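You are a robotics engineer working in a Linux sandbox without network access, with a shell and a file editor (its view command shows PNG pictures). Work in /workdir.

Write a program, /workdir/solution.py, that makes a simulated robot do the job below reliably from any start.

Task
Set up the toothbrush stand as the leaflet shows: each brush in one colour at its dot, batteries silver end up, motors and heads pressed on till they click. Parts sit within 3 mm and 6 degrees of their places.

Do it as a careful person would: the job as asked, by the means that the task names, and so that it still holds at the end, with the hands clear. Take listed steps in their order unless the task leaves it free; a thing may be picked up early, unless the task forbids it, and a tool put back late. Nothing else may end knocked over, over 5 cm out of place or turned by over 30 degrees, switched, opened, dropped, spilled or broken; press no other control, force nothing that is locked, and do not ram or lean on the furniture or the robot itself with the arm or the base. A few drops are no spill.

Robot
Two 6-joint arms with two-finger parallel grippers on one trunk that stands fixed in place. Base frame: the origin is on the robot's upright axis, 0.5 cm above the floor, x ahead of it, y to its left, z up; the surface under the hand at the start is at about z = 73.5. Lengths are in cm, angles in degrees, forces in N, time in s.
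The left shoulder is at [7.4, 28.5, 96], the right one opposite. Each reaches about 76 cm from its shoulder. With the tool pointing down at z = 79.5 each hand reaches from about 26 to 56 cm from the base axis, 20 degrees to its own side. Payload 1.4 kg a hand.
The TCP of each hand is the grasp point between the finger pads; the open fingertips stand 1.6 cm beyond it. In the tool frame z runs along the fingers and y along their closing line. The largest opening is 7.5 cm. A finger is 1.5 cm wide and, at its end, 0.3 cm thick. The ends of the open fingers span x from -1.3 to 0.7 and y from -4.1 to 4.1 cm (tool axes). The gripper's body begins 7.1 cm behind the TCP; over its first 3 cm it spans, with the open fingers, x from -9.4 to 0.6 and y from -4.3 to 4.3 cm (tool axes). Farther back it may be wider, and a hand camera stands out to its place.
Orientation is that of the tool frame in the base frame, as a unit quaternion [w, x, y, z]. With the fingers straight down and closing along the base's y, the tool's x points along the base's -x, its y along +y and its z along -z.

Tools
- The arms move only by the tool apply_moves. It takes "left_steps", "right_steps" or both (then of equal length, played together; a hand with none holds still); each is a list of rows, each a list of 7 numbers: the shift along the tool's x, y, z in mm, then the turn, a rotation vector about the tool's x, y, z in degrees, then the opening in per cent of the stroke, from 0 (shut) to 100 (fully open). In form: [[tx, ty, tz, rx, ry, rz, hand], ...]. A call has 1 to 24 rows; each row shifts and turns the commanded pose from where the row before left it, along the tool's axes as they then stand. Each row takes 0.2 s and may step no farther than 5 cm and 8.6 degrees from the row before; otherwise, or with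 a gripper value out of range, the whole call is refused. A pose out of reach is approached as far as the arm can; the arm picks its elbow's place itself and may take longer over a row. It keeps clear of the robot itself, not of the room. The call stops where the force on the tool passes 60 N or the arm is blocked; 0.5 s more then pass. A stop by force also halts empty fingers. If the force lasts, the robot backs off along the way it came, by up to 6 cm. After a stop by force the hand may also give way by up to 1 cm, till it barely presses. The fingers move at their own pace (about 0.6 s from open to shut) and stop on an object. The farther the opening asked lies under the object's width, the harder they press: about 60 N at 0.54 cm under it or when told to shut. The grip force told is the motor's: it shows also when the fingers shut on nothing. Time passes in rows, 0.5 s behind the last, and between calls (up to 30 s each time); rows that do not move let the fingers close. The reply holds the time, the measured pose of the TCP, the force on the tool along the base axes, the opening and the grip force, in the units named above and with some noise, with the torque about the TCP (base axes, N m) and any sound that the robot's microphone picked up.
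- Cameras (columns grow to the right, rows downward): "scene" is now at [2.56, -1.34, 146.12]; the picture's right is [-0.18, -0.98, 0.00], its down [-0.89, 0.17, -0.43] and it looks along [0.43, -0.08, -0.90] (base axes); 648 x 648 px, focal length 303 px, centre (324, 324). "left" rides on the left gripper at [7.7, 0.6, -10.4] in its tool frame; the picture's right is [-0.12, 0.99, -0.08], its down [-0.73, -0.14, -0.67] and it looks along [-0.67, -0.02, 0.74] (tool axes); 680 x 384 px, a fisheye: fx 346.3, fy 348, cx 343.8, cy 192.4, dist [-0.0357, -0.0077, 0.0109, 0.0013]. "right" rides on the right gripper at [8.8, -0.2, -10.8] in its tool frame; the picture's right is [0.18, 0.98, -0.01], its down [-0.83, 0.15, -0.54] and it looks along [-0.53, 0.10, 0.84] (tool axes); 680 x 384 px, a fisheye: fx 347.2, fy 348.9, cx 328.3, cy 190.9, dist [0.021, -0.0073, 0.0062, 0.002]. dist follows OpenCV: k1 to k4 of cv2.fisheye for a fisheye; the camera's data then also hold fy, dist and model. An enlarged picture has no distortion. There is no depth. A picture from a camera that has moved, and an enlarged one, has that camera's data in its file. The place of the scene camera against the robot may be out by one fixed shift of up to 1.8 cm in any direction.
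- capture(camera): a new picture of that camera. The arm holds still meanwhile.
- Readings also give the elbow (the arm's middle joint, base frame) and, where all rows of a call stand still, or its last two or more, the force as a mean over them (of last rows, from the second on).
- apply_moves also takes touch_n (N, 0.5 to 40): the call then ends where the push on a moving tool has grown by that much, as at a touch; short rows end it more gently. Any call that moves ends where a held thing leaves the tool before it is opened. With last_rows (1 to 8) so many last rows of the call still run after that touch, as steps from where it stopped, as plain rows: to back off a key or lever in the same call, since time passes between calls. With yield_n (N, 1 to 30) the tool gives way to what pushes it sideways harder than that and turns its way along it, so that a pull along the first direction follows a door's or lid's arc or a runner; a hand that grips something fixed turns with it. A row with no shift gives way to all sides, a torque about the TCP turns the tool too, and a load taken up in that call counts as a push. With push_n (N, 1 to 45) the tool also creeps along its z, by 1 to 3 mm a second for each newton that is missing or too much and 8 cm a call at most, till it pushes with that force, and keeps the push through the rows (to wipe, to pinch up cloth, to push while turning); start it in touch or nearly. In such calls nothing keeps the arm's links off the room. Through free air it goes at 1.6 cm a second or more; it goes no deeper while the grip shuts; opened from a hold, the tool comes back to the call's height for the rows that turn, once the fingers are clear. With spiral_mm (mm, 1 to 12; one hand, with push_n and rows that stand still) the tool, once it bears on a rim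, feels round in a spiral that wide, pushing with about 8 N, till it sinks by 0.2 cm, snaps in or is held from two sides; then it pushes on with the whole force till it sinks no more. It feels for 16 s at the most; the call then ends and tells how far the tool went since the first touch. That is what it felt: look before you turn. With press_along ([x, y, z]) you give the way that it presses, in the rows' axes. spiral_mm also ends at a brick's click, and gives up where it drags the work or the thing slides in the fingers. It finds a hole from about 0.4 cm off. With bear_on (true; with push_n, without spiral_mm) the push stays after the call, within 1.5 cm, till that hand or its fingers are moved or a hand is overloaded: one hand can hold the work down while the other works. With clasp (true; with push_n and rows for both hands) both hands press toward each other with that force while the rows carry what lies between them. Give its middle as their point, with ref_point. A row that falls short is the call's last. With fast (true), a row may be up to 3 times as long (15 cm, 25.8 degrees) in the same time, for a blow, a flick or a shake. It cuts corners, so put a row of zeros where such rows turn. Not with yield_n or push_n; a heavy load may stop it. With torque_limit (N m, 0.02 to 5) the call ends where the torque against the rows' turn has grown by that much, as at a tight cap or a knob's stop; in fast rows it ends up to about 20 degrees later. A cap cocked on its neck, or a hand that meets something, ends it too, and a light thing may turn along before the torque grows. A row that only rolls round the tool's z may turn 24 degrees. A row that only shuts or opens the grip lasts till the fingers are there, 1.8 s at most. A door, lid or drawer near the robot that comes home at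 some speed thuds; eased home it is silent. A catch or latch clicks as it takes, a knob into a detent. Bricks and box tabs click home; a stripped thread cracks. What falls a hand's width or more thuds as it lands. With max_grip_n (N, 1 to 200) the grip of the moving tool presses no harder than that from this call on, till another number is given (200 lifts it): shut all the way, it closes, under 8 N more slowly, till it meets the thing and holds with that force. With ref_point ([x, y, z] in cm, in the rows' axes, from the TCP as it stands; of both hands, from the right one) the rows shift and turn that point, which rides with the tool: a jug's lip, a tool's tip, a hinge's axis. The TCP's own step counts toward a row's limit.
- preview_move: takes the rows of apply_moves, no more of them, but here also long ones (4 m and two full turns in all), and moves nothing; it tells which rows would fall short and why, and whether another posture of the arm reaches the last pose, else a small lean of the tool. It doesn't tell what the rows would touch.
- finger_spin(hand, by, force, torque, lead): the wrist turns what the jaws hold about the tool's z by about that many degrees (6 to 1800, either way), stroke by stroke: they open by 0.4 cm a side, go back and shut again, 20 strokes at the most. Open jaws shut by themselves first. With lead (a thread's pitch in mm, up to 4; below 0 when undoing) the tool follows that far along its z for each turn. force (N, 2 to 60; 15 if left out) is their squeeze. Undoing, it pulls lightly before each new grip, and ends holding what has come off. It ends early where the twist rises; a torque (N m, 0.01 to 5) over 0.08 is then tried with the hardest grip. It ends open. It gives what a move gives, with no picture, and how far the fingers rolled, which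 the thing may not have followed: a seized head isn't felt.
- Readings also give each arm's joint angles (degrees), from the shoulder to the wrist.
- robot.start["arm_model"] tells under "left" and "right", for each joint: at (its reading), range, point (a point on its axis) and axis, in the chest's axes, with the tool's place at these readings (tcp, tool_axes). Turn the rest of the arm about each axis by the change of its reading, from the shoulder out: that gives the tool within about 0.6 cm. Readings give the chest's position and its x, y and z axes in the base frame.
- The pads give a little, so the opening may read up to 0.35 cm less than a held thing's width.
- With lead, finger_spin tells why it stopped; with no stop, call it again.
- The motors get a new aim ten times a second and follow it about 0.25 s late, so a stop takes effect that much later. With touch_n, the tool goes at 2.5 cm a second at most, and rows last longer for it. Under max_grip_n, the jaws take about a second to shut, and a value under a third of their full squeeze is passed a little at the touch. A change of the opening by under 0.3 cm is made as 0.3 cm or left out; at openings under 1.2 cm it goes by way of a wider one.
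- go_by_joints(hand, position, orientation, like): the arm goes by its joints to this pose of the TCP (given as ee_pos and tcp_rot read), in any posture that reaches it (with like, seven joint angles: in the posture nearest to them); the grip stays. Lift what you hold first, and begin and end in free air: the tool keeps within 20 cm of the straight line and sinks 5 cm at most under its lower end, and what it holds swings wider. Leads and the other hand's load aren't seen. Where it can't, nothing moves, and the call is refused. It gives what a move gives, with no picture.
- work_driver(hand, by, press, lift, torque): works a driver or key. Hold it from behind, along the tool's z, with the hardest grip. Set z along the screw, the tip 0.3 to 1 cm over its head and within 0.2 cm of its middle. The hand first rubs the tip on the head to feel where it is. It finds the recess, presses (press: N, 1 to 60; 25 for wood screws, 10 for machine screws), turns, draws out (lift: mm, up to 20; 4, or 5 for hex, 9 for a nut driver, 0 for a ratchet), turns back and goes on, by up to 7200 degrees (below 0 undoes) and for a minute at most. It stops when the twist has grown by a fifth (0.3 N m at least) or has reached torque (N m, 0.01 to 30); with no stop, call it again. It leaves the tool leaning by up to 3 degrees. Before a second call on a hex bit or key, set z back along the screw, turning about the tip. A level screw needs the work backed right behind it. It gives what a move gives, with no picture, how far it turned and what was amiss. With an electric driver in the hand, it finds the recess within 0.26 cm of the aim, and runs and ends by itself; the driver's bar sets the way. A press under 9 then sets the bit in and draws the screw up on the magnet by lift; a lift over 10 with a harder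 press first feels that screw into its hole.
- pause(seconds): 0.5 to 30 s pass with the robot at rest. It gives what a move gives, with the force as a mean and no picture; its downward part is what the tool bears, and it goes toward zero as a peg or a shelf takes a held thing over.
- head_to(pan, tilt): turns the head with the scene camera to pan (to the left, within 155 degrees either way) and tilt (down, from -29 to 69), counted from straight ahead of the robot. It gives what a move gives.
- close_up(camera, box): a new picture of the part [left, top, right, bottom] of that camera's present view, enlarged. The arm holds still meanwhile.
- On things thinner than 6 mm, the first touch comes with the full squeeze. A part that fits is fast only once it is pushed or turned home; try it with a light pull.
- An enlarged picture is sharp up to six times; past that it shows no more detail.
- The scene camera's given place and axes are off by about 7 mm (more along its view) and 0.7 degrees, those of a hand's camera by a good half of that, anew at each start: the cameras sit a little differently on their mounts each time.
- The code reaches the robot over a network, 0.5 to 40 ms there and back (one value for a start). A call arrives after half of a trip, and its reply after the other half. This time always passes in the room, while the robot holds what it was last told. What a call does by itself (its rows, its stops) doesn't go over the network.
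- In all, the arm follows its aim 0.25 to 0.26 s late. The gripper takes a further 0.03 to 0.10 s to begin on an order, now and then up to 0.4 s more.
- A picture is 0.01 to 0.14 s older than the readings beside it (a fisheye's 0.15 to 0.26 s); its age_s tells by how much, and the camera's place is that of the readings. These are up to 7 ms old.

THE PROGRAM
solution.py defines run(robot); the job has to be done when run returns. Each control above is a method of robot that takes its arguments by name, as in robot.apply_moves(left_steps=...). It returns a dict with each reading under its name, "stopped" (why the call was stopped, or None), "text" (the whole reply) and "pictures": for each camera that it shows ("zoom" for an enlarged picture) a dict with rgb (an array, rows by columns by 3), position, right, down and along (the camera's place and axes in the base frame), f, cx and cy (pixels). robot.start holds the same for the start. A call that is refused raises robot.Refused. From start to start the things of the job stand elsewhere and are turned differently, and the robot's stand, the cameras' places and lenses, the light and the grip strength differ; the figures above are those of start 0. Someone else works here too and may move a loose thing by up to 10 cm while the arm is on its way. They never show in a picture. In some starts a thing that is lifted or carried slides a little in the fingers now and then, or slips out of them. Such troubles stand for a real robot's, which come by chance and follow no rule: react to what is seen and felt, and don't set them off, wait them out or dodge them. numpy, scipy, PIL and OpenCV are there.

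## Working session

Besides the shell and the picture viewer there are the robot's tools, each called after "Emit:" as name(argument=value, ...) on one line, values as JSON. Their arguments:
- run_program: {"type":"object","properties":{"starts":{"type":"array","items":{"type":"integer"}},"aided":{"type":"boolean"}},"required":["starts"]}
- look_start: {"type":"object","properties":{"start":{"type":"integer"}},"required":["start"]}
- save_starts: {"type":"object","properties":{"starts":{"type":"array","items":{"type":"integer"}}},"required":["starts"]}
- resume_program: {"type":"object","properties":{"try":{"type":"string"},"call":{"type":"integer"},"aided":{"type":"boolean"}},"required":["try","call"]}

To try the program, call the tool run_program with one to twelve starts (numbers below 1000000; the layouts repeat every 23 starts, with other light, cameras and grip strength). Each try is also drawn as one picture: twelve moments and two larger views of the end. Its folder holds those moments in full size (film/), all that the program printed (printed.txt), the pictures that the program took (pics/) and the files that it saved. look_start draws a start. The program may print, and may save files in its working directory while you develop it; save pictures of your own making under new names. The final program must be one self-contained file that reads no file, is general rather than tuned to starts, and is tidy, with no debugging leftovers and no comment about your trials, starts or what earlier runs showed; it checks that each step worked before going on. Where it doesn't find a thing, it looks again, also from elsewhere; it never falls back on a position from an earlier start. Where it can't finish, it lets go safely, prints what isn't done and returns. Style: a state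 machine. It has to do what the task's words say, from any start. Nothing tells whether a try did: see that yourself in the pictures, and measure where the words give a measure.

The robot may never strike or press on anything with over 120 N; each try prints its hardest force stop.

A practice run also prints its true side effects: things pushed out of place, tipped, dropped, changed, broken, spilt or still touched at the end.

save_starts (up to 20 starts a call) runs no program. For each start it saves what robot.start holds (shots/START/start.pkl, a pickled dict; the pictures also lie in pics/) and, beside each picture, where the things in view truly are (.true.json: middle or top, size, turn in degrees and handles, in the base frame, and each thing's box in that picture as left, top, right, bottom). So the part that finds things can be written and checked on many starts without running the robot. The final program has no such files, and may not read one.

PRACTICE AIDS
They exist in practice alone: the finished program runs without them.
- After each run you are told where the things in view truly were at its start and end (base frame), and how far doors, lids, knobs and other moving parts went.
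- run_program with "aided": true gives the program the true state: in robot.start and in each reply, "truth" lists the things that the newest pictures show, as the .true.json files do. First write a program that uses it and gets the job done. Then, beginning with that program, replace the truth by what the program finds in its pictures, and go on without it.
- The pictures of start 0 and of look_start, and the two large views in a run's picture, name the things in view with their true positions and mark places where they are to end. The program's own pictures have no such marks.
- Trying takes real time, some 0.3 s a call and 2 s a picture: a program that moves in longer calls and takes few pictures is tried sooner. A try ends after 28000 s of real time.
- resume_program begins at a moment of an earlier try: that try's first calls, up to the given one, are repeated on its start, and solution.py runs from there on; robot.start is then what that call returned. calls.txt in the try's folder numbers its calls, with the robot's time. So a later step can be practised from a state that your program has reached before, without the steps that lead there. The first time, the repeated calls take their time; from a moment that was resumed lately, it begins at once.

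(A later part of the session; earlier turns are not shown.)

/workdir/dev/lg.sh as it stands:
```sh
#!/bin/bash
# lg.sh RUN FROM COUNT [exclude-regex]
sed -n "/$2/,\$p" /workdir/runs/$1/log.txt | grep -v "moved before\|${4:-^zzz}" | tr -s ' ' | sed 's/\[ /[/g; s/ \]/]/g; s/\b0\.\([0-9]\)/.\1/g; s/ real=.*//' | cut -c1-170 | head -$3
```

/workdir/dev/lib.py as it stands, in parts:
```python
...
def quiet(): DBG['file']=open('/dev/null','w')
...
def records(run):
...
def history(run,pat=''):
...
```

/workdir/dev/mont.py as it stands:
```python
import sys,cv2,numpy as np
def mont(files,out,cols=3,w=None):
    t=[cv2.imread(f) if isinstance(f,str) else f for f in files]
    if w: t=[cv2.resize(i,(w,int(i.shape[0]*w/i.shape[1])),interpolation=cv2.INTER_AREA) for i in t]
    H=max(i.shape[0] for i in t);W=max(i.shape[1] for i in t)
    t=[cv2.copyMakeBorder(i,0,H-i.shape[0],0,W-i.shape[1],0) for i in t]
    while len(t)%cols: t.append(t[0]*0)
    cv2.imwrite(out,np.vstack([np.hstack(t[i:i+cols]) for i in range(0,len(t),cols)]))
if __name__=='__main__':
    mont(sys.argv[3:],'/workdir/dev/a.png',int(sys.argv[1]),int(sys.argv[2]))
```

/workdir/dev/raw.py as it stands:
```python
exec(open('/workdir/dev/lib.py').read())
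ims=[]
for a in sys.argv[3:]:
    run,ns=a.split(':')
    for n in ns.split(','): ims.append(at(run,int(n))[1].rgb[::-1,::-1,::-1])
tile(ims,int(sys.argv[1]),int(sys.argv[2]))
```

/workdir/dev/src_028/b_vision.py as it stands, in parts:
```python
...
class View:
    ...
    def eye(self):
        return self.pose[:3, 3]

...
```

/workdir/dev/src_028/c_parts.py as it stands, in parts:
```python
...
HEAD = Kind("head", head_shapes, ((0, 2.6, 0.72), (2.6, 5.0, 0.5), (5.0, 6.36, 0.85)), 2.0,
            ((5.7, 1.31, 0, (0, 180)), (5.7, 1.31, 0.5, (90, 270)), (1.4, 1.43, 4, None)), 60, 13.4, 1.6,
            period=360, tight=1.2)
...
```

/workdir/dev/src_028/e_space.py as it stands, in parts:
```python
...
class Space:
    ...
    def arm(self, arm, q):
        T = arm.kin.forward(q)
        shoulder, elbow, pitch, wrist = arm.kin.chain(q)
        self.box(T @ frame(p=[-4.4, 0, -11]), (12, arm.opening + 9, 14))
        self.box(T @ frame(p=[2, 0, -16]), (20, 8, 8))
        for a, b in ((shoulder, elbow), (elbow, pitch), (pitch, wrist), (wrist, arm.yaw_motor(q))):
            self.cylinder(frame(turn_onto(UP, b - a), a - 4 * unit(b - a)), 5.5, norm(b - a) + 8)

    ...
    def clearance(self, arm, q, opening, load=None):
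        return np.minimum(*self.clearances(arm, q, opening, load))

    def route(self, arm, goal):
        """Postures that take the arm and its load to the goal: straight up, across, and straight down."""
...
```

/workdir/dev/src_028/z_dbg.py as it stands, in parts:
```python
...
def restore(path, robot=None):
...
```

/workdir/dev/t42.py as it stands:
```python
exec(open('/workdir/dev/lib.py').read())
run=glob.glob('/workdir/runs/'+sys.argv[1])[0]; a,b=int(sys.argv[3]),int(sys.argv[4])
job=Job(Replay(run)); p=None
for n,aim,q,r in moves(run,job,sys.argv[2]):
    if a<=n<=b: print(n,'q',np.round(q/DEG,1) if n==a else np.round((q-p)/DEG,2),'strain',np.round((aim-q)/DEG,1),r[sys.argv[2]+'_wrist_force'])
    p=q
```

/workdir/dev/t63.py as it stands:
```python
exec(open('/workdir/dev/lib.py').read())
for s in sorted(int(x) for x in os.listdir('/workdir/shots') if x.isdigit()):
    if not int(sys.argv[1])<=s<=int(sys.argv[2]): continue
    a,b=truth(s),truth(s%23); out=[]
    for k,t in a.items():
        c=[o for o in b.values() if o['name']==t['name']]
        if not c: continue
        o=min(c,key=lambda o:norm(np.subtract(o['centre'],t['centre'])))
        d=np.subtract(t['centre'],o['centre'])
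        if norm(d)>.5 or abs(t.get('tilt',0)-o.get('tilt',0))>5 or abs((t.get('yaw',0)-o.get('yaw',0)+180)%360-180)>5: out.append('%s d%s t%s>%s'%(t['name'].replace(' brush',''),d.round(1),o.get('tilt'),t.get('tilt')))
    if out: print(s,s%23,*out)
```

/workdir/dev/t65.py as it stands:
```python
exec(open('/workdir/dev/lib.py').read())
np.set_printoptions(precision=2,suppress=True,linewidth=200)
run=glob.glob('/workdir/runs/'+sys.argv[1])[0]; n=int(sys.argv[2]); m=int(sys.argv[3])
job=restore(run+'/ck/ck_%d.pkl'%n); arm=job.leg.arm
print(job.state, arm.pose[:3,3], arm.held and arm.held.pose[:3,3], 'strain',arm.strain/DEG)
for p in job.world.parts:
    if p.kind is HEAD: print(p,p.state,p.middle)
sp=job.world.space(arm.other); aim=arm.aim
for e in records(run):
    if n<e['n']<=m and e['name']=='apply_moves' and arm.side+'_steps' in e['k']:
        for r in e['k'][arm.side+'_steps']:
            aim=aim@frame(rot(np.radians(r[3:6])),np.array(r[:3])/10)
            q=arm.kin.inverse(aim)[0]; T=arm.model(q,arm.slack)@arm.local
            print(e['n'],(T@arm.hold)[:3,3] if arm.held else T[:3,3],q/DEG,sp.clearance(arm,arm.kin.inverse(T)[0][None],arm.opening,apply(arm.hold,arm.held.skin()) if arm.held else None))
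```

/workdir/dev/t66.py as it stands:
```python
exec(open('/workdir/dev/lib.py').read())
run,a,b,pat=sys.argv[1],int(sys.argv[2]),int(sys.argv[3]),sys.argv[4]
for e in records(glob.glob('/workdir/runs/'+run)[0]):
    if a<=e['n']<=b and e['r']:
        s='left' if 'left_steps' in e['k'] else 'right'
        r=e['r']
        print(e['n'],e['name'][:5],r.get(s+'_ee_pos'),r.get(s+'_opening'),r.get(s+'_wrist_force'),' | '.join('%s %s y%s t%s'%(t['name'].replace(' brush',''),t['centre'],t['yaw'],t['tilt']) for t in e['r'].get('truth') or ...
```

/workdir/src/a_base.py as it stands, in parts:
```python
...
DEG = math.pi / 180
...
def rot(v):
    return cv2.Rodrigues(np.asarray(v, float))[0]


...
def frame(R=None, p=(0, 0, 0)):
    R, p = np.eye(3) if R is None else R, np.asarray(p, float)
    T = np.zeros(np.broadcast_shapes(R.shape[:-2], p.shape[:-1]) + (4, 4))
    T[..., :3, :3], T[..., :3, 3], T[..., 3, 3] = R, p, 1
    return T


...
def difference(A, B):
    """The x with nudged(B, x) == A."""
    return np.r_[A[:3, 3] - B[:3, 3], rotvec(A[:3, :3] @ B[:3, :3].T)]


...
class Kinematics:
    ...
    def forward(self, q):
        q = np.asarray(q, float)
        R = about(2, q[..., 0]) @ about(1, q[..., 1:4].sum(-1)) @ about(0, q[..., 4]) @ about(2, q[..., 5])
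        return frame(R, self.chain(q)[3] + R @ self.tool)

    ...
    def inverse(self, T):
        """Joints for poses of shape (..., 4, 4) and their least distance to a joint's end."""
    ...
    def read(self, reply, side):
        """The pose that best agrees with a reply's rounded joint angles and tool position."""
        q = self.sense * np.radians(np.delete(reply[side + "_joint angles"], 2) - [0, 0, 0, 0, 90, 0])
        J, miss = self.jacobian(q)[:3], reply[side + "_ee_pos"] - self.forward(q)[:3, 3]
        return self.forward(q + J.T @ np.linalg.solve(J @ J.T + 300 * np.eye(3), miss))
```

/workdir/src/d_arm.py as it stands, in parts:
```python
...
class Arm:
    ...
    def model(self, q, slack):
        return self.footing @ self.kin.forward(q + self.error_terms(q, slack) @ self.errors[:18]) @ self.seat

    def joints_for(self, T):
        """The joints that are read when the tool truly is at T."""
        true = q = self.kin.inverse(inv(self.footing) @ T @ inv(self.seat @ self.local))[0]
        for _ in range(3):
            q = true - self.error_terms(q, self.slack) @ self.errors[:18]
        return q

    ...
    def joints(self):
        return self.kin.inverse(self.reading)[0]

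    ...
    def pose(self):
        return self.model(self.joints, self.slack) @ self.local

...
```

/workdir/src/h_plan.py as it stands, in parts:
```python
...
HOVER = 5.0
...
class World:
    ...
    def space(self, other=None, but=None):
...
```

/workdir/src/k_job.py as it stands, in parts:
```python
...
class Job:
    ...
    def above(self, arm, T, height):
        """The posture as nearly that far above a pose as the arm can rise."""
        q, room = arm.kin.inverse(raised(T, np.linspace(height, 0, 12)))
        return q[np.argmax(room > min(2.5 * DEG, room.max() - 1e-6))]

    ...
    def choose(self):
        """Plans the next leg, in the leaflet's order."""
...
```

```bash
cd /workdir && python3 dev/t63.py 270 720 | cut -c1-330; dev/lg.sh 029_start35 '^\[630\] ==' 400 'zzzz' | cut -c1-110 | head -26;  python3 dev/t66.py 029_start35 639 646 'blue.*(head|motor|handle)' | cut -c1-210;  python3 dev/t66.py 029_start35 660 665 'blue.*(head|motor|handle)' | cut -c1-210; python3 dev/raw.py 4 400 029_start35:638,639,644,645
```

```text
276 0 yellow rinsing beaker d[ 0.4 -2.  -1.6] t0>87
299 0 yellow rinsing beaker d[ 2.5  0.3 -1.6] t0>87
322 0 toothbrush stand d[-1.1  0.6  0. ] t0>0 red handle d[ 9.3 14.6  0. ] t0>0 green handle d[-11.2 -22.2   0. ] t0>0 yellow rinsing beaker d[21.5 30.5  0. ] t0>0 teal toothpaste tube d[-26.7 -24.1   0. ] t0>0
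345 0 yellow rinsing beaker d[-1.1  0.2  0. ] t0>0
368 0 yellow rinsing beaker d[-1.3 -0.1  0. ] t0>0
391 0 toothbrush stand d[-1.1  0.6  0. ] t0>0 red handle d[ 9.3 14.6  0. ] t0>0 green handle d[-11.2 -22.2   0. ] t0>0 yellow rinsing beaker d[21.5 30.5  0. ] t0>0 teal toothpaste tube d[-26.7 -24.1   0. ] t0>0
414 0 yellow rinsing beaker d[-1.5  0.1  0. ] t0>0
437 0 yellow rinsing beaker d[ 2.  -2.8 -1.6] t0>87
460 0 yellow rinsing beaker d[ 1.9 -0.9 -1.7] t0>87
483 0 yellow rinsing beaker d[ 2.1 -2.1 -1.6] t0>87
506 0 yellow rinsing beaker d[ 1.4 -2.  -1.6] t0>87
529 0 yellow rinsing beaker d[-1.7  0.   0. ] t0>0
552 0 yellow rinsing beaker d[ 0.7 -2.1 -1.6] t0>87
575 0 toothbrush stand d[-1.1  0.6  0. ] t0>0 red handle d[ 9.3 14.6  0. ] t0>0 green handle d[-11.2 -22.2   0. ] t0>0 yellow rinsing beaker d[21.5 30.5  0. ] t0>0 teal toothpaste tube d[-26.7 -24.1   0. ] t0>0
598 0 yellow rinsing beaker d[-1.  0.  0.] t0>0
621 0 yellow rinsing beaker d[ 1.  -2.3 -1.6] t0>87
644 0 toothbrush stand d[-1.1  0.6  0. ] t0>0 red handle d[ 9.3 14.6  0. ] t0>0 green handle d[-11.2 -22.2   0. ] t0>0 yellow rinsing beaker d[21.5 30.5  0. ] t0>0 teal toothpaste tube d[-26.7 -24.1   0. ] t0>0
667 0 toothbrush stand d[-1.1  0.6  0. ] t0>0 red handle d[ 9.3 14.6  0. ] t0>0 green handle d[-11.2 -22.2   0. ] t0>0 yellow rinsing beaker d[21.5 30.5  0. ] t0>0 teal toothpaste tube d[-26.7 -24.1   0. ] t0>0
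690 0 toothbrush stand d[-1.1  0.6  0. ] t0>0 red handle d[ 9.3 14.6  0. ] t0>0 green handle d[-11.2 -22.2   0. ] t0>0 yellow rinsing beaker d[21.5 30.5  0. ] t0>0 teal toothpaste tube d[-26.7 -24.1   0. ] t0>0
713 0 yellow rinsing beaker d[ 2.2 -2.2 -1.6] t0>87
[630] == ALIGN blue head t=972
[633] poise 2 [3, 4] [.01 -.01] .97 fold 113.55
[634] stand left 885 939 [-.13 .03 .05 .18 .04 .16] 
[634] base [.01 -.03 -.03] 294 313
[635] stand right 459 484 [.08 -.09 .1 -.1 .11 .24] 
[635] base [.03 .03 -.03] 316 335
[635] held blue head [.99] [-.01 .03 -0. -.36 .07 0.]
[635] poised [-.06 .05] .96 tilt [-2.28 -.18]
[637] poise 2 [3, 4] [.02 0.] .99 fold 113.55
[638] stand left 875 920 [-.02 .01 .04 .01 .01 -.06] 
[638] base [.01 -.03 -.03] 293 311
[639] stand right 467 491 [.06 -.02 .03 -.01 .08 .08] 
[639] base [.02 .03 -.02] 314 333
[639] held blue head [.99] [-0. .01 .01 -.11 .13 -.04]
[639] poised [-.01 -.01] .98 tilt [-2.44 -.17]
[639] == INSERT blue head t=980
[640] dipped [.1 -.05 .3] 1.05
[641] dipped [.27 -.18 .29] 1.32
[642] dipped [.44 -.27 .27] 1.54
[643] dipped [.67 -.48 .26] 1.55
[644] stand left 597 962 [-.02 -0. .04 -.09 .05 -.11] 
[644] base [-.15 -.13 -0.] 98 327
[645] stand right 318 667 [-.1 -0. -.12 .11 -.25 -.1] 
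[645] stand right 188 656 [-1.67 -1.94 -.78 1.24 -3.2 1.77] wide
[645] stand right 196 660 [-1.72 -3.46 -.99 2.3 -3.66 3.1] wide
[645] base [-.07 .04 -.07] 55 329
639 close None None None blue handle [34.1, 25.0, 78.1] y118.0 t0 | blue motor [34.1, 25.0, 84.2] y-21.0 t0 | blue head [34.1, 25.0, 91.8] y-65.0 t3
640 apply [34.03, 24.98, 93.6] 1.22 [-3.7, -0.3, 3.4] blue handle [34.1, 25.0, 78.1] y117.0 t0 | blue motor [34.1, 25.0, 84.2] y-22.0 t0 | blue head [34.0, 24.9, 90.4] y-65.0 t0
641 apply [34.19, 24.9, 93.59] 1.25 [-3.1, -0.8, 2.3] blue handle [34.1, 25.0, 78.2] y117.0 t1 | blue motor [34.3, 24.9, 84.2] y-22.0 t2 | blue head [34.2, 24.8, 90.4] y-65.0 t1
642 apply [34.36, 24.85, 93.57] 1.25 [-3.6, -0.8, 3.7] blue handle [34.2, 24.9, 78.2] y117.0 t3 | blue motor [34.4, 24.7, 84.2] y-22.0 t3 | blue head [34.4, 24.6, 90.4] y-66.0 t1
643 apply [34.59, 24.68, 93.55] 1.25 [-4.2, 0.0, 4.4] blue handle [34.2, 24.9, 78.2] y117.0 t4 | blue motor [34.5, 24.6, 84.3] y-22.0 t4 | blue head [34.6, 24.5, 90.4] y-66.0 t1
644 close None None None blue handle [34.2, 24.9, 78.2] y117.0 t4 | blue motor [34.5, 24.6, 84.3] y-22.0 t4 | blue head [34.6, 24.5, 90.4] y-66.0 t1
645 close None None None blue handle [34.2, 24.9, 78.2] y117.0 t4 | blue motor [34.6, 24.6, 84.3] y-22.0 t4 | blue head [34.6, 24.5, 90.4] y-66.0 t1
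646 apply [34.66, 24.63, 94.72] 1.25 [2.4, 0.6, -1.0] blue handle [34.1, 25.0, 78.1] y116.0 t0 | blue motor [34.1, 25.0, 84.2] y-23.0 t0 | blue head [34.8, 24.5, 91.4] y-66.0 t2
660 close None None None blue handle [34.1, 25.0, 78.1] y116.0 t0 | blue motor [34.1, 25.0, 84.2] y-23.0 t0 | blue head [34.2, 25.0, 92.0] y-66.0 t2
661 apply [34.07, 24.94, 93.55] 1.25 [-4.3, 0.2, 3.0] blue handle [34.1, 25.0, 78.1] y116.0 t0 | blue motor [34.1, 25.0, 84.2] y-23.0 t1 | blue head [34.1, 24.9, 90.4] y-66.0 t1
662 apply [34.35, 24.74, 93.55] 1.25 [-3.1, 1.4, 4.3] blue handle [34.2, 24.9, 78.2] y116.0 t2 | blue motor [34.4, 24.8, 84.2] y-23.0 t2 | blue head [34.4, 24.7, 90.4] y-66.0 t1
663 apply [34.61, 24.61, 93.55] 1.25 [-4.8, 1.0, 4.4] blue handle [34.2, 24.9, 78.2] y116.0 t4 | blue motor [34.6, 24.6, 84.3] y-23.0 t4 | blue head [34.6, 24.5, 90.4] y-67.0 t2
664 apply [34.74, 24.54, 93.46] 1.25 [-4.4, 1.0, 5.9] blue handle [34.3, 24.9, 78.2] y115.0 t5 | blue motor [34.7, 24.6, 84.3] y-23.0 t5 | blue head [34.7, 24.4, 90.4] y-67.0 t2
665 close None None None blue handle [34.3, 24.9, 78.2] y115.0 t5 | blue motor [34.7, 24.6, 84.3] y-23.0 t5 | blue head [34.7, 24.4, 90.4] y-67.0 t2
```

View /workdir/dev/a.png

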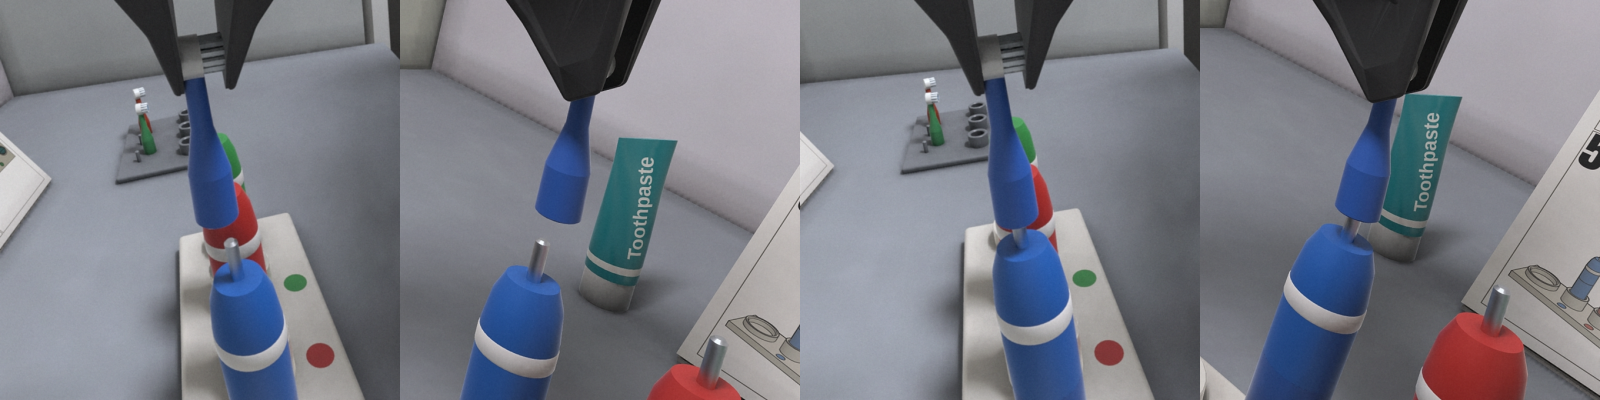

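```bash
cd /workdir && cat > dev/t71.py <<'E'
exec(open('/workdir/dev/lib.py').read())
np.set_printoptions(precision=1)
for a in sys.argv[1:]:
    run,n=a.split(':'); n=int(n); run=glob.glob('/workdir/runs/'+run)[0]
    R=records(run); e=[e for e in R if e['n']==n][0]; s='left' if 'left_steps' in e['k'] else 'right'
    k=max(int(f.split('_')[-1][:-4]) for f in glob.glob(run+'/ck/ck_*') if int(f.split('_')[-1][:-4])<n)
    job=restore(run+'/ck/ck_%d.pkl'%k); arm=job.arms[s=='right']; aim=arm.aim; print(a,job.state,k,'fold',(arm.joints[2]-arm.kin.bend)/DEG)
    for e in R:
        if k<e['n']<=n+3 and e['r'] and s+'_joint angles' in e['r']:
            f=[]
            for r in e['k'].get(s+'_steps',[]):
                aim=aim@frame(rot(np.radians(r[3:6])),np.array(r[:3])/10); f.append(arm.kin.inverse(aim)[0][2]/DEG)
            print(' ',e['n'],e['name'][:5],e['r'][s+'_joint angles'],e['r'][s+'_ee_pos'],np.array(f).round(0).astype(int) if e['n']<=n else '')
E
python3 dev/t71.py 029_start43:161 029_start31:731 029_start43:840 028_start100:1042 | cut -c1-220; dev/lg.sh 029_start51 '^\[84.\] == INSPECT' 60 'stand\|base\|poise \|creep\|dipped' | cut -c1-110 | head -30; dev/lg.sh 029_start47 '== INSPECT' 60 'stand\|base\|poise \|creep\|dipped' | cut -c1-110 | grep "tube\|spin"; grep "check tube\|held tube" runs/029_start29/log.txt | tr -s ' ' | cut -c1-100
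```

```text
029_start43:161 State.GRASP 160 fold 12.753977260044424
  161 apply [21.2, 87.2, 0.0, 1.0, 82.0, 80.5, -25.0] [54.88, 10.01, 79.59] [29 32 35 39 42 44 46 47 48 48 48 48 48]
  162 go_by [21.2, 87.1, 0.0, 1.0, 82.0, 80.5, -25.0] [54.96, 10.06, 79.66] 
  163 apply [21.2, 87.1, 0.0, 1.0, 82.0, 80.5, -25.0] [54.96, 10.06, 79.66] 
  164 apply [21.2, 81.6, 0.0, 7.5, 83.7, 80.6, -25.0] [53.79, 10.52, 81.81] 
029_start31:731 State.CHOOSE 729 fold 7.220500512981615
  730 apply [6.2, 72.9, 0.0, 21.3, 84.8, 91.5, 47.0] [54.91, -21.85, 83.73] [16 19 16 16 16 16 16 16 16 16 16 16 16 16 16 16 16 16 16 16 16 16 16 16]
  731 apply [2.6, 73.4, 0.0, 24.2, 84.0, 91.3, 95.2] [57.86, -23.65, 82.15] [16 16 16 16 16 16 16 16 16 16 16 16]
  732 go_by [2.7, 73.5, 0.0, 23.4, 84.2, 91.3, 95.1] [58.01, -23.53, 82.41] 
  733 apply [2.7, 73.5, 0.0, 23.4, 84.2, 91.3, 95.1] [58.02, -23.53, 82.41] 
  734 apply [2.5, 75.8, 0.0, 19.2, 85.0, 91.4, 95.1] [58.67, -23.72, 82.19] 
029_start43:840 State.CARRY 835 fold 104.24879516247266
  836 apply [-5.7, -14.8, 0.0, 118.0, 76.0, 73.7, -81.9] [26.18, 31.54, 97.19] []
  837 apply [-5.7, -14.8, 0.0, 118.0, 76.0, 73.7, -81.9] [26.18, 31.54, 97.19] []
  839 apply [30.3, 77.0, 0.0, 19.1, 86.3, 51.2, -67.2] [45.54, -1.53, 82.5] [114 107 100  93  86  78  70  64  59  54  49  45  40  36  31  27  23  19  16  16  16  16  16  16]
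  840 apply [30.2, 76.8, 0.0, 11.9, 80.5, 51.1, -66.9] [49.56, -3.82, 85.75] [16 16 20 23 23 23 23]
  841 go_by [30.2, 76.2, 0.0, 13.3, 79.8, 51.1, -67.0] [49.58, -3.81, 85.66] 
  842 apply [30.2, 76.3, 0.0, 13.3, 79.8, 51.1, -67.0] [49.58, -3.81, 85.65] 
  843 apply [30.2, 76.1, 0.0, 13.7, 79.6, 51.1, -67.0] [49.58, -3.81, 85.65] 
028_start100:1042 State.CHOOSE 1041 fold 22.16398666786915
  1042 apply [-8.2, 76.7, 0.0, -0.2, 40.4, 56.7, -19.5] [74.38, -31.87, 99.99] [34 33 31 29 28 26 24 23 21 20 18 17 16 16 16 16 16 20 16 16 35 47 51 54]
  1043 apply [-8.2, 76.7, 0.0, 0.2, 39.9, 56.6, -19.6] [74.49, -31.89, 99.85] 
  1044 apply [-8.2, 78.1, 0.0, 0.3, 39.8, 56.6, -19.6] [74.57, -31.95, 98.12] 
  1045 apply [-8.2, 78.1, 0.0, 0.3, 39.8, 56.6, -19.6] [74.57, -31.95, 98.12] 
[841] == INSPECT beaker t=1232
[846] watch 1 1.00 .89 24.00
[848] watch 2 1.00 .96 24.00
[850] check blue head [.97] [-0. .01 -.03 -.16 .15 .51] True
[852] check red head [.97] [-.01 0. -.02 .05 .03 -8.57] True
[854] check green head [.97] [.01 0. -.07 0. .33 .29] True
[856] check tube [.98] [-.04 -.02 -.01 -.28 .32 1.4] False
[858] check beaker [.85 .81] [.02 .09 -.05 1.63 -.72 -.04] False
[858] == CHOOSE beaker t=1248
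[858] leg red head left cost .65 g 10.00 .30 skew .00 1 [37.44 14.96 87.23]
[858] == APPROACH red head t=1248
[863] check red head [.98] [.01 .01 .09 -.45 -.16 -8.87] True
[863] == GRASP red head t=1266
[867] grasp miss [.03 .05 .05] gap 4.41
[870] closed 1.29 1.21 9.80
[871] squeezed 1.21 55.10
[871] == TURN red head t=1278
[872] held red head [.94] [.01 -.05 -.07 .24 .14 -.2]
[872] spin -8.62
[874] held red head [.87] [-.02 -.11 -.05 1.2 -.53 -.29]
[874] spin -.23
[874] == RELEASE red head t=1281
[877] == CHECK red head t=1287
[878] check red head [.97] [.01 .02 .08 -.77 -.03 -1.73] True
[878] == CHOOSE red head t=1287
[878] == INSPECT red head t=1287
[882] watch 1 1.00 .89 24.00
[884] watch 2 1.00 .96 24.00
[886] check blue head [.98] [-0. .01 -.04 -.16 -.01 .58] True
[888] check red head [.98] [-.02 0. -.02 -.06 .23 -2.27] True
[865] check tube [.91] [-.1 -.02 -.02 -.59 .53 -4.54] False
[867] leg tube right cost 2.00 g -20.00 .30 skew .00 4 [50.4 -9.1 75.94]
[867] == APPROACH tube t=1192
[872] == GRASP tube t=1210
[882] == TURN tube t=1224
[883] held tube [.76 .69] [-.03 -.07 .3 .98 1.38 .11]
[883] spin -4.55
[885] held tube [.86] [-.02 .05 .16 -0. .73 -.75]
[885] spin .25
[885] == RELEASE tube t=1227
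[888] == CHECK tube t=1233
[889] check tube [.73 .51] [-.05 -.02 -.06 -.82 -.31 .73] False
[889] == CHOOSE tube t=1233
[889] == INSPECT tube t=1233
[904] check tube [.96] [-.07 .04 -0. .28 .07 2.78] False
[906] == FINISH tube t=1249
[720] held tube [0.86] [-0.01 0.12 0.1 0.33 0.75 1.6 ]
[724] held tube [0.84] [ 0.02 0.02 -0.07 0.03 -0.03 0.06]
[733] held tube [0.87] [ 0.01 -0.03 0.06 0.22 0.2 0.37]
[736] held tube [0.9] [-0.06 -0.08 -0.01 0.49 -0.46 -0.09]
[742] check tube [0.87 0.83] [ 0.03 -0.02 -0.1 -0.01 0.51 3.87] False
[763] held tube [0.63 0.74] [-0.37 -0.11 0.12 0.84 -2.29 0.02]
[765] held tube [0.85] [ 0.06 0.14 0.17 -0.47 -0.59 -0.2 ]
[769] check tube [0.8 0.78] [ 0.03 -0.06 0.23 -2.64 -0.45 2.66] False
[818] check tube [0.92] [ 0.05 -0.01 -0. -0.2 0.19 2.41] False
```

```bash
cd /workdir && grep -n "def tube_shapes" -A14 src/c_parts.py | cut -d- -f2-; python3 - <<'E'
exec(open('/workdir/dev/lib.py').read())
history('029_start51','red brush head')
E
grep "== \|leg" runs/029_start51/log.txt | awk -F'[][]' '$2>=735 && $2<=845' | cut -c1-90 | tr -s ' '
```

```text
62:def tube_shapes(c):
    rings = ((1.63, 1.585, 3.27), (1.87, 1.255, 6), (2.12, 0.67, 9), (2.33, 0.07, 11.6))
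    return [Hull(np.vstack([oval(*ring, 24) for ring in rings]), c),
            Lathe([(0, 0, "white"), (1.39, 0, "white"), (1.51, 0.15, "white"), (1.505, 2.11, c), (1.57, 2.11, c),
                   (1.6, 2.77, "white"), (1.598, 3.27, c), (1.3, 3.37, c)])]


def beaker_shapes(c):
    return [Lathe([(0, 0, c), (2.3, 0, c), (2.845, 8.5, c), (2.78, 8.6, c), (2.5, 8.6, c), (2.0, 0.4, c), (0, 0.4, c)])]


@dataclass(eq=False)
class Kind:
    """One sort of part, at the size that goes with a 30 cm stand; heights count from its foot."""
    name: str
0 red brush head [62.0, -10.7, 78.4] -50.0 0 [75.4, 81.4]
646 red brush head [61.8, -10.7, 80.1] -50.0 1 [77.2, 83.1]
648 red brush head [37.5, 14.6, 92.2] -79.0 1 [89.2, 95.2]
655 red brush head [37.5, 14.3, 91.6] -79.0 1 [88.7, 94.6]
656 red brush head [37.5, 14.4, 91.9] -79.0 1 [88.9, 94.8]
657 red brush head [37.5, 14.4, 92.5] -79.0 1 [89.6, 95.5]
658 red brush head [37.7, 14.4, 92.6] -79.0 1 [89.6, 95.6]
659 red brush head [37.7, 14.2, 92.6] -80.0 0 [89.6, 95.6]
664 red brush head [37.7, 14.4, 92.6] -79.0 1 [89.6, 95.6]
667 red brush head [37.7, 14.3, 91.5] -79.0 1 [88.6, 94.5]
668 red brush head [37.7, 14.3, 91.2] -79.0 1 [88.2, 94.2]
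671 red brush head [37.8, 14.5, 91.2] -79.0 1 [88.2, 94.1]
673 red brush head [37.9, 14.7, 91.2] -80.0 0 [88.2, 94.1]
675 red brush head [37.9, 14.6, 90.7] -80.0 0 [87.8, 93.7]
677 red brush head [37.8, 14.5, 90.5] -80.0 1 [87.6, 93.5]
678 red brush head [37.8, 14.5, 90.1] -80.0 1 [87.1, 93.1]
681 red brush head [37.7, 14.3, 90.1] -80.0 0 [87.2, 93.1]
687 red brush head [37.6, 14.4, 90.3] -88.0 0 [87.3, 93.2]
873 red brush head [37.8, 14.3, 90.3] -79.0 1 [87.3, 93.2]
876 red brush head [37.6, 14.3, 90.3] -81.0 0 [87.3, 93.2]
[737] == CHECK green head t=1093 real=1161 MB=235/264
[739] == CHOOSE green head t=1093 real=1164 MB=235/264
[739] leg tube right cost 7.40 g 70.00 1.10 skew 0.00 4 [39.45 4.8 76.31]
[739] == APPROACH tube t=1093 real=1164 MB=235/264
[743] == GRASP tube t=1102 real=1168 MB=235/264
[752] == CARRY tube t=1114 real=1175 MB=235/264
[759] == ALIGN tube t=1124 real=1188 MB=235/264
[773] == INSERT tube t=1140 real=1204 MB=235/264
[778] == RELEASE tube t=1149 real=1219 MB=235/264
[781] == CHECK tube t=1154 real=1224 MB=235/264
[783] == CHOOSE tube t=1154 real=1227 MB=217/264
[783] leg beaker left cost 1.47 g 10.00 0.30 skew 0.00 3 [35.23 26.3 76.31]
[783] == APPROACH beaker t=1154 real=1228 MB=217/264
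[787] == GRASP beaker t=1167 real=1234 MB=217/264
[812] == CARRY beaker t=1194 real=1251 MB=235/264
[819] == ALIGN beaker t=1206 real=1268 MB=235/264
[832] == INSERT beaker t=1220 real=1284 MB=235/264
[836] == RELEASE beaker t=1227 real=1295 MB=235/264
[839] == CHECK beaker t=1232 real=1300 MB=235/264
[841] == CHOOSE beaker t=1232 real=1303 MB=235/264
[841] == INSPECT beaker t=1232 real=1303 MB=235/264
```

```bash
cd /workdir && dev/lg.sh 029_start51 '^\[684\] leg' 8 | cut -c1-140; python3 dev/t66.py 029_start51 682 690 'red.*(head|motor|handle)' | cut -c1-230; sed -i 's/for p in job.world.parts:/job.leg.arm\nfor p in job.world.parts[:0]:/' dev/t65.py; python3 dev/t65.py 029_start51 684 688 | cut -c1-110 | head -24; python3 dev/t42.py 029_start51 right 681 690
```

```text
[684] leg green head right cost 8.14 g 40.00 .30 skew .00 None [44. -4. 74.82]
[684] == APPROACH green head t=1018
[687] REPLY None ['heard: pop']
[688] loose green head .84 .95 [-.28 -.04 .19 0. -0. -61.39]
[688] == CHOOSE green head t=1037
[688] leg green head right cost 5.20 g 35.00 .30 skew .00 2 [38.48 9.75 87.25]
[688] == APPROACH green head t=1037
[690] loose green head .86 .91 [.12 -.23 .18 -.07 -.33 -.51]
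682 apply [37.82, 13.22, 96.18] 1.99 [2.2, 5.1, -0.7] red handle [37.8, 14.3, 79.5] y7.0 t0 | red motor [37.8, 14.3, 85.3] y63.0 t0 | red head [37.7, 14.3, 90.1] y-79.0 t0
683 close None None None red handle [37.8, 14.3, 79.5] y7.0 t0 | red motor [37.8, 14.3, 85.3] y63.0 t0 | red head [37.7, 14.3, 90.1] y-79.0 t0
684 close None None None red handle [37.8, 14.3, 79.5] y7.0 t0 | red motor [37.8, 14.3, 85.3] y63.0 t0 | red head [37.7, 14.3, 90.1] y-79.0 t0
685 apply [27.26, 30.84, 97.35] 4.37 [2.8, 1.5, 1.4] red handle [37.8, 14.3, 79.5] y7.0 t0 | red motor [37.8, 14.3, 85.3] y63.0 t0 | red head [37.7, 14.3, 90.1] y-79.0 t0
686 go_by [37.79, 13.18, 96.06] 1.99 [2.2, 4.8, 0.3] red handle [37.8, 14.3, 79.5] y7.0 t0 | red motor [37.8, 14.3, 85.3] y63.0 t0 | red head [37.7, 14.3, 90.1] y-79.0 t0
687 apply [61.0, -4.08, 88.02] 4.41 [-2.1, -0.4, 2.2] red handle [37.8, 14.4, 79.5] y9.0 t0 | red motor [37.7, 14.4, 85.4] y55.0 t0 | red head [37.6, 14.4, 90.3] y-88.0 t0
688 close None None None red handle [37.8, 14.4, 79.5] y9.0 t0 | red motor [37.7, 14.4, 85.4] y55.0 t0 | red head [37.6, 14.4, 90.3] y-88.0 t0
689 apply [60.8, -3.72, 87.93] 4.41 [-7.2, -2.9, -0.5] red handle [37.8, 14.4, 79.5] y9.0 t0 | red motor [37.7, 14.4, 85.4] y55.0 t0 | red head [37.6, 14.4, 90.3] y-88.0 t0
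690 close None None None red handle [37.8, 14.4, 79.5] y9.0 t0 | red motor [37.7, 14.4, 85.4] y55.0 t0 | red head [37.6, 14.4, 90.3] y-88.0 t0
State.CHOOSE [36.6  14.37 95.52] None strain [-0.16  0.32 -3.66  2.76 -0.46 -0.77]
687 [38.07 13.9  93.63] [56.99 61.67 21.03 76.89 25.76 42.  ] [-0.53]
687 [40.44 12.98 92.89] [54.37 61.89 22.69 73.82 25.27 40.32] [0.94]
687 [43.31 11.65 91.99] [51.15 62.17 24.74 70.04 24.67 38.26] [1.77]
687 [46.09 10.12 91.1 ] [47.97 62.44 26.75 66.32 24.07 36.23] [3.5]
687 [48.75  8.4  90.22] [44.83 62.71 28.75 62.63 23.48 34.22] [3.5]
687 [51.3   6.5  89.35] [41.72 62.98 30.72 58.98 22.9  32.23] [3.5]
687 [53.7   4.45 88.5 ] [38.65 63.24 32.67 55.39 22.32 30.26] [3.5]
687 [55.97  2.24 87.66] [35.61 63.5  34.6  51.82 21.75 28.31] [3.5]
687 [57.87  0.15 86.93] [32.92 63.73 36.31 48.67 21.24 26.59] [3.5]
687 [59.21 -1.48 86.38] [30.93 63.9  37.57 46.33 20.87 25.32] [3.31]
687 [60.06 -2.6  86.02] [29.6  64.01 38.41 44.77 20.62 24.47] [2.94]
687 [60.48 -3.17 85.84] [28.93 64.07 38.84 43.99 20.49 24.04] [2.75]
687 [60.48 -3.17 85.84] [28.93 64.07 38.84 43.99 20.49 24.04] [2.75]
687 [60.48 -3.17 85.84] [28.93 64.07 38.84 43.99 20.49 24.04] [2.75]
687 [60.48 -3.17 85.84] [28.93 64.07 38.84 43.99 20.49 24.04] [2.75]
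681 q [59.1 54.6 38.3 64.3 26.5 43.6] strain [ 0.1  0.1  0.   0.2 -0.2  0. ] [0.2, -0.5, -0.3]
682 q [ -0.39   5.75 -18.99  15.09   0.3    0.04] strain [-0.2  0.3 -3.5  2.7 -0.5 -0.8] [2.2, 5.1, -0.7]
687 q [-29.53   2.05  18.69 -34.3   -5.85 -19.05] strain [-0.3  1.7  0.9 -1.1 -0.5 -0.5] [-2.1, -0.4, 2.2]
689 q [ -3.18   3.98  -9.26   6.18 -19.62 -25.4 ] strain [-0.5  1.2 -0.2  0.4 -0.7 -0.9] [-7.2, -2.9, -0.5]
```

```bash
cd /workdir && cat > dev/t72.py <<'E'
exec(open('/workdir/dev/lib.py').read())
quiet()
job=restore('/workdir/runs/029_start51/ck/ck_684.pkl'); 
print(job.state); job.choose(); leg=job.leg; arm=leg.arm
print(arm.pose[:3,3],arm.joints/DEG,arm.posture/DEG,difference(arm.local,np.eye(4))/U, arm.errors[:6], arm.errors[24:])
arm.local=np.eye(4); print(arm.pose[:3,3],arm.posture/DEG)
arm.gap=4.41; o=arm.other; o.reading=o.kin.forward(o.joints_for(o.kin.forward(o.rest)))
sp=job.world.space(o); goal=job.above(arm,leg.start,HOVER+2)
path=sp.route(arm,goal)
for q in [arm.posture,*path]:
    T=arm.kin.forward(q); r=arm.joints_for(T); print(T[:3,3],q/DEG,r/DEG,arm.model(r,arm.slack)[:3,3],sp.clearance(arm,q[None],4.41))
for s in np.linspace(0,.3,7):
    q=arm.posture+s*(path[0]-arm.posture); print(arm.kin.forward(q)[:3,3],sp.clearance(arm,q[None],4.41))
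print([ (str(p),p.middle) for p in job.world.parts if p.kind is HEAD])
E
python3 dev/t72.py; grep -c "pop" runs/02*/log.txt | grep -v ":0"; grep -h -o "heard: [a-z ,]*" runs/02*/log.txt | sort | uniq -c
```

```text
State.CHOOSE
[36.6  14.37 95.52] [58.75 60.29 19.4  79.31 26.82 43.6 ] [59.88 54.85 31.53 71.28 24.72 43.21] [ 0.17  0.41  0.25 -0.54  0.02 -0.2 ] [-0.1   0.3  -0.27 -1.35 -3.26 -0.42] [-0.54 -0.24  0.01 -0.18 -1.32 -0.  ]
[36.69 13.97 95.83] [59.68 54.46 31.5  72.02 25.05 43.38]
[36.69 13.97 95.83] [59.68 54.46 31.5  72.02 25.05 43.38] [58.75 60.29 19.4  79.31 26.82 43.6 ] [36.69 13.97 95.83] [1.17]
[60.45 -3.2  87.83] [29.66 59.2  44.81 40.01 18.79 23.91] [29.39 62.8  38.03 44.88 21.3  24.8 ] [60.45 -3.2  87.83] [3.5]
[36.69 13.97 95.83] [1.17]
[38.01 13.53 95.42] [0.57]
[39.34 13.04 95.  ] [0.98]
[40.65 12.51 94.59] [1.81]
[41.96 11.93 94.18] [2.67]
[43.26 11.3  93.77] [3.5]
[44.54 10.63 93.36] [3.5]
[('blue head', array([36.44, 20.17, 90.2 ])), ('red head', array([37.46, 14.96, 90.2 ])), ('green head', array([60.96, -2.88, 78.52]))]
runs/029_start51/log.txt:1
      1 heard: pop
    288 heard: snap
      8 heard: thud
```

```bash
cd /workdir && sed -n '/def inverse/,/def as_read/p' src/a_base.py | head -48; head -16 src/a_base.py; grep -n "heard" src/*.py | cut -c1-150
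```

```text
    def inverse(self, T):
        """Joints for poses of shape (..., 4, 4) and their least distance to a joint's end."""
        R = T[..., :3, :3]
        w = T[..., :3, 3] - R @ self.tool - self.base
        q0 = np.arctan2(w[..., 1], w[..., 0])
        c, s = np.cos(q0)[..., None], np.sin(q0)[..., None]
        radial = c * R[..., 0, :] + s * R[..., 1, :]
        side = c * R[..., 1, :] - s * R[..., 0, :]
        q4 = -np.arcsin(np.clip(side[..., 2], -1, 1))
        q5 = np.arctan2(side[..., 0], side[..., 1])
        total = np.arctan2(radial[..., 2], R[..., 2, 2]) % (2 * math.pi)
        r = np.hypot(w[..., 0], w[..., 1]) - self.offset - self.link * np.sin(total)
        z = w[..., 2] - self.link * np.cos(total)
        cosine = (r * r + z * z - self.upper ** 2 - self.fore ** 2) / (2 * self.upper * self.fore)
        fold = np.arccos(np.clip(cosine, -1, 1))
        q1 = np.arctan2(r, z) - np.arctan2(self.fore * np.sin(fold), self.upper + self.fore * np.cos(fold))
        q2 = fold + self.bend
        q = np.stack([q0, q1, q2, total - q1 - q2, q4, q5], -1)
        room = np.minimum(q - self.low, self.high - q)
        room[..., 2] = np.where(cosine > 1, 1 - cosine, np.minimum(0.4 * fold, room[..., 2]))
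        return q, room.min(-1)

    def as_read(self, q):
import contextlib
import copy
import itertools
import math
from dataclasses import dataclass
from enum import Enum, auto

import cv2
import numpy as np
from scipy.linalg import block_diag
from scipy.sparse.csgraph import dijkstra
from scipy.spatial import ConvexHull
from scipy.spatial.transform import Rotation

UP = np.array([0.0, 0.0, 1.0])
DEG = math.pi / 180
src/d_arm.py:38:        self.heard, self.adrift = "", True
src/d_arm.py:105:    def heard_click(self):
src/d_arm.py:106:        return any(line.startswith("heard") and ("click" in line or "snap" in line) for line in self.heard.splitlines())
src/d_arm.py:117:        self.heard += reply["text"] + "\n"
src/k_job.py:418:        arm.held, arm.hold, arm.heard = part, frame(R, apply(seen, grip) * [1, 0, 1] - R @ grip), ""
src/k_job.py:520:            if arm.heard_click or arm.force[2] > HARDEST_PRESS - 2 or norm(gone) > part.kind.tight + 1.5 + 0.03 * force:
src/k_job.py:529:        part.clicked, arm.held = part.clicked or arm.heard_click, None
```

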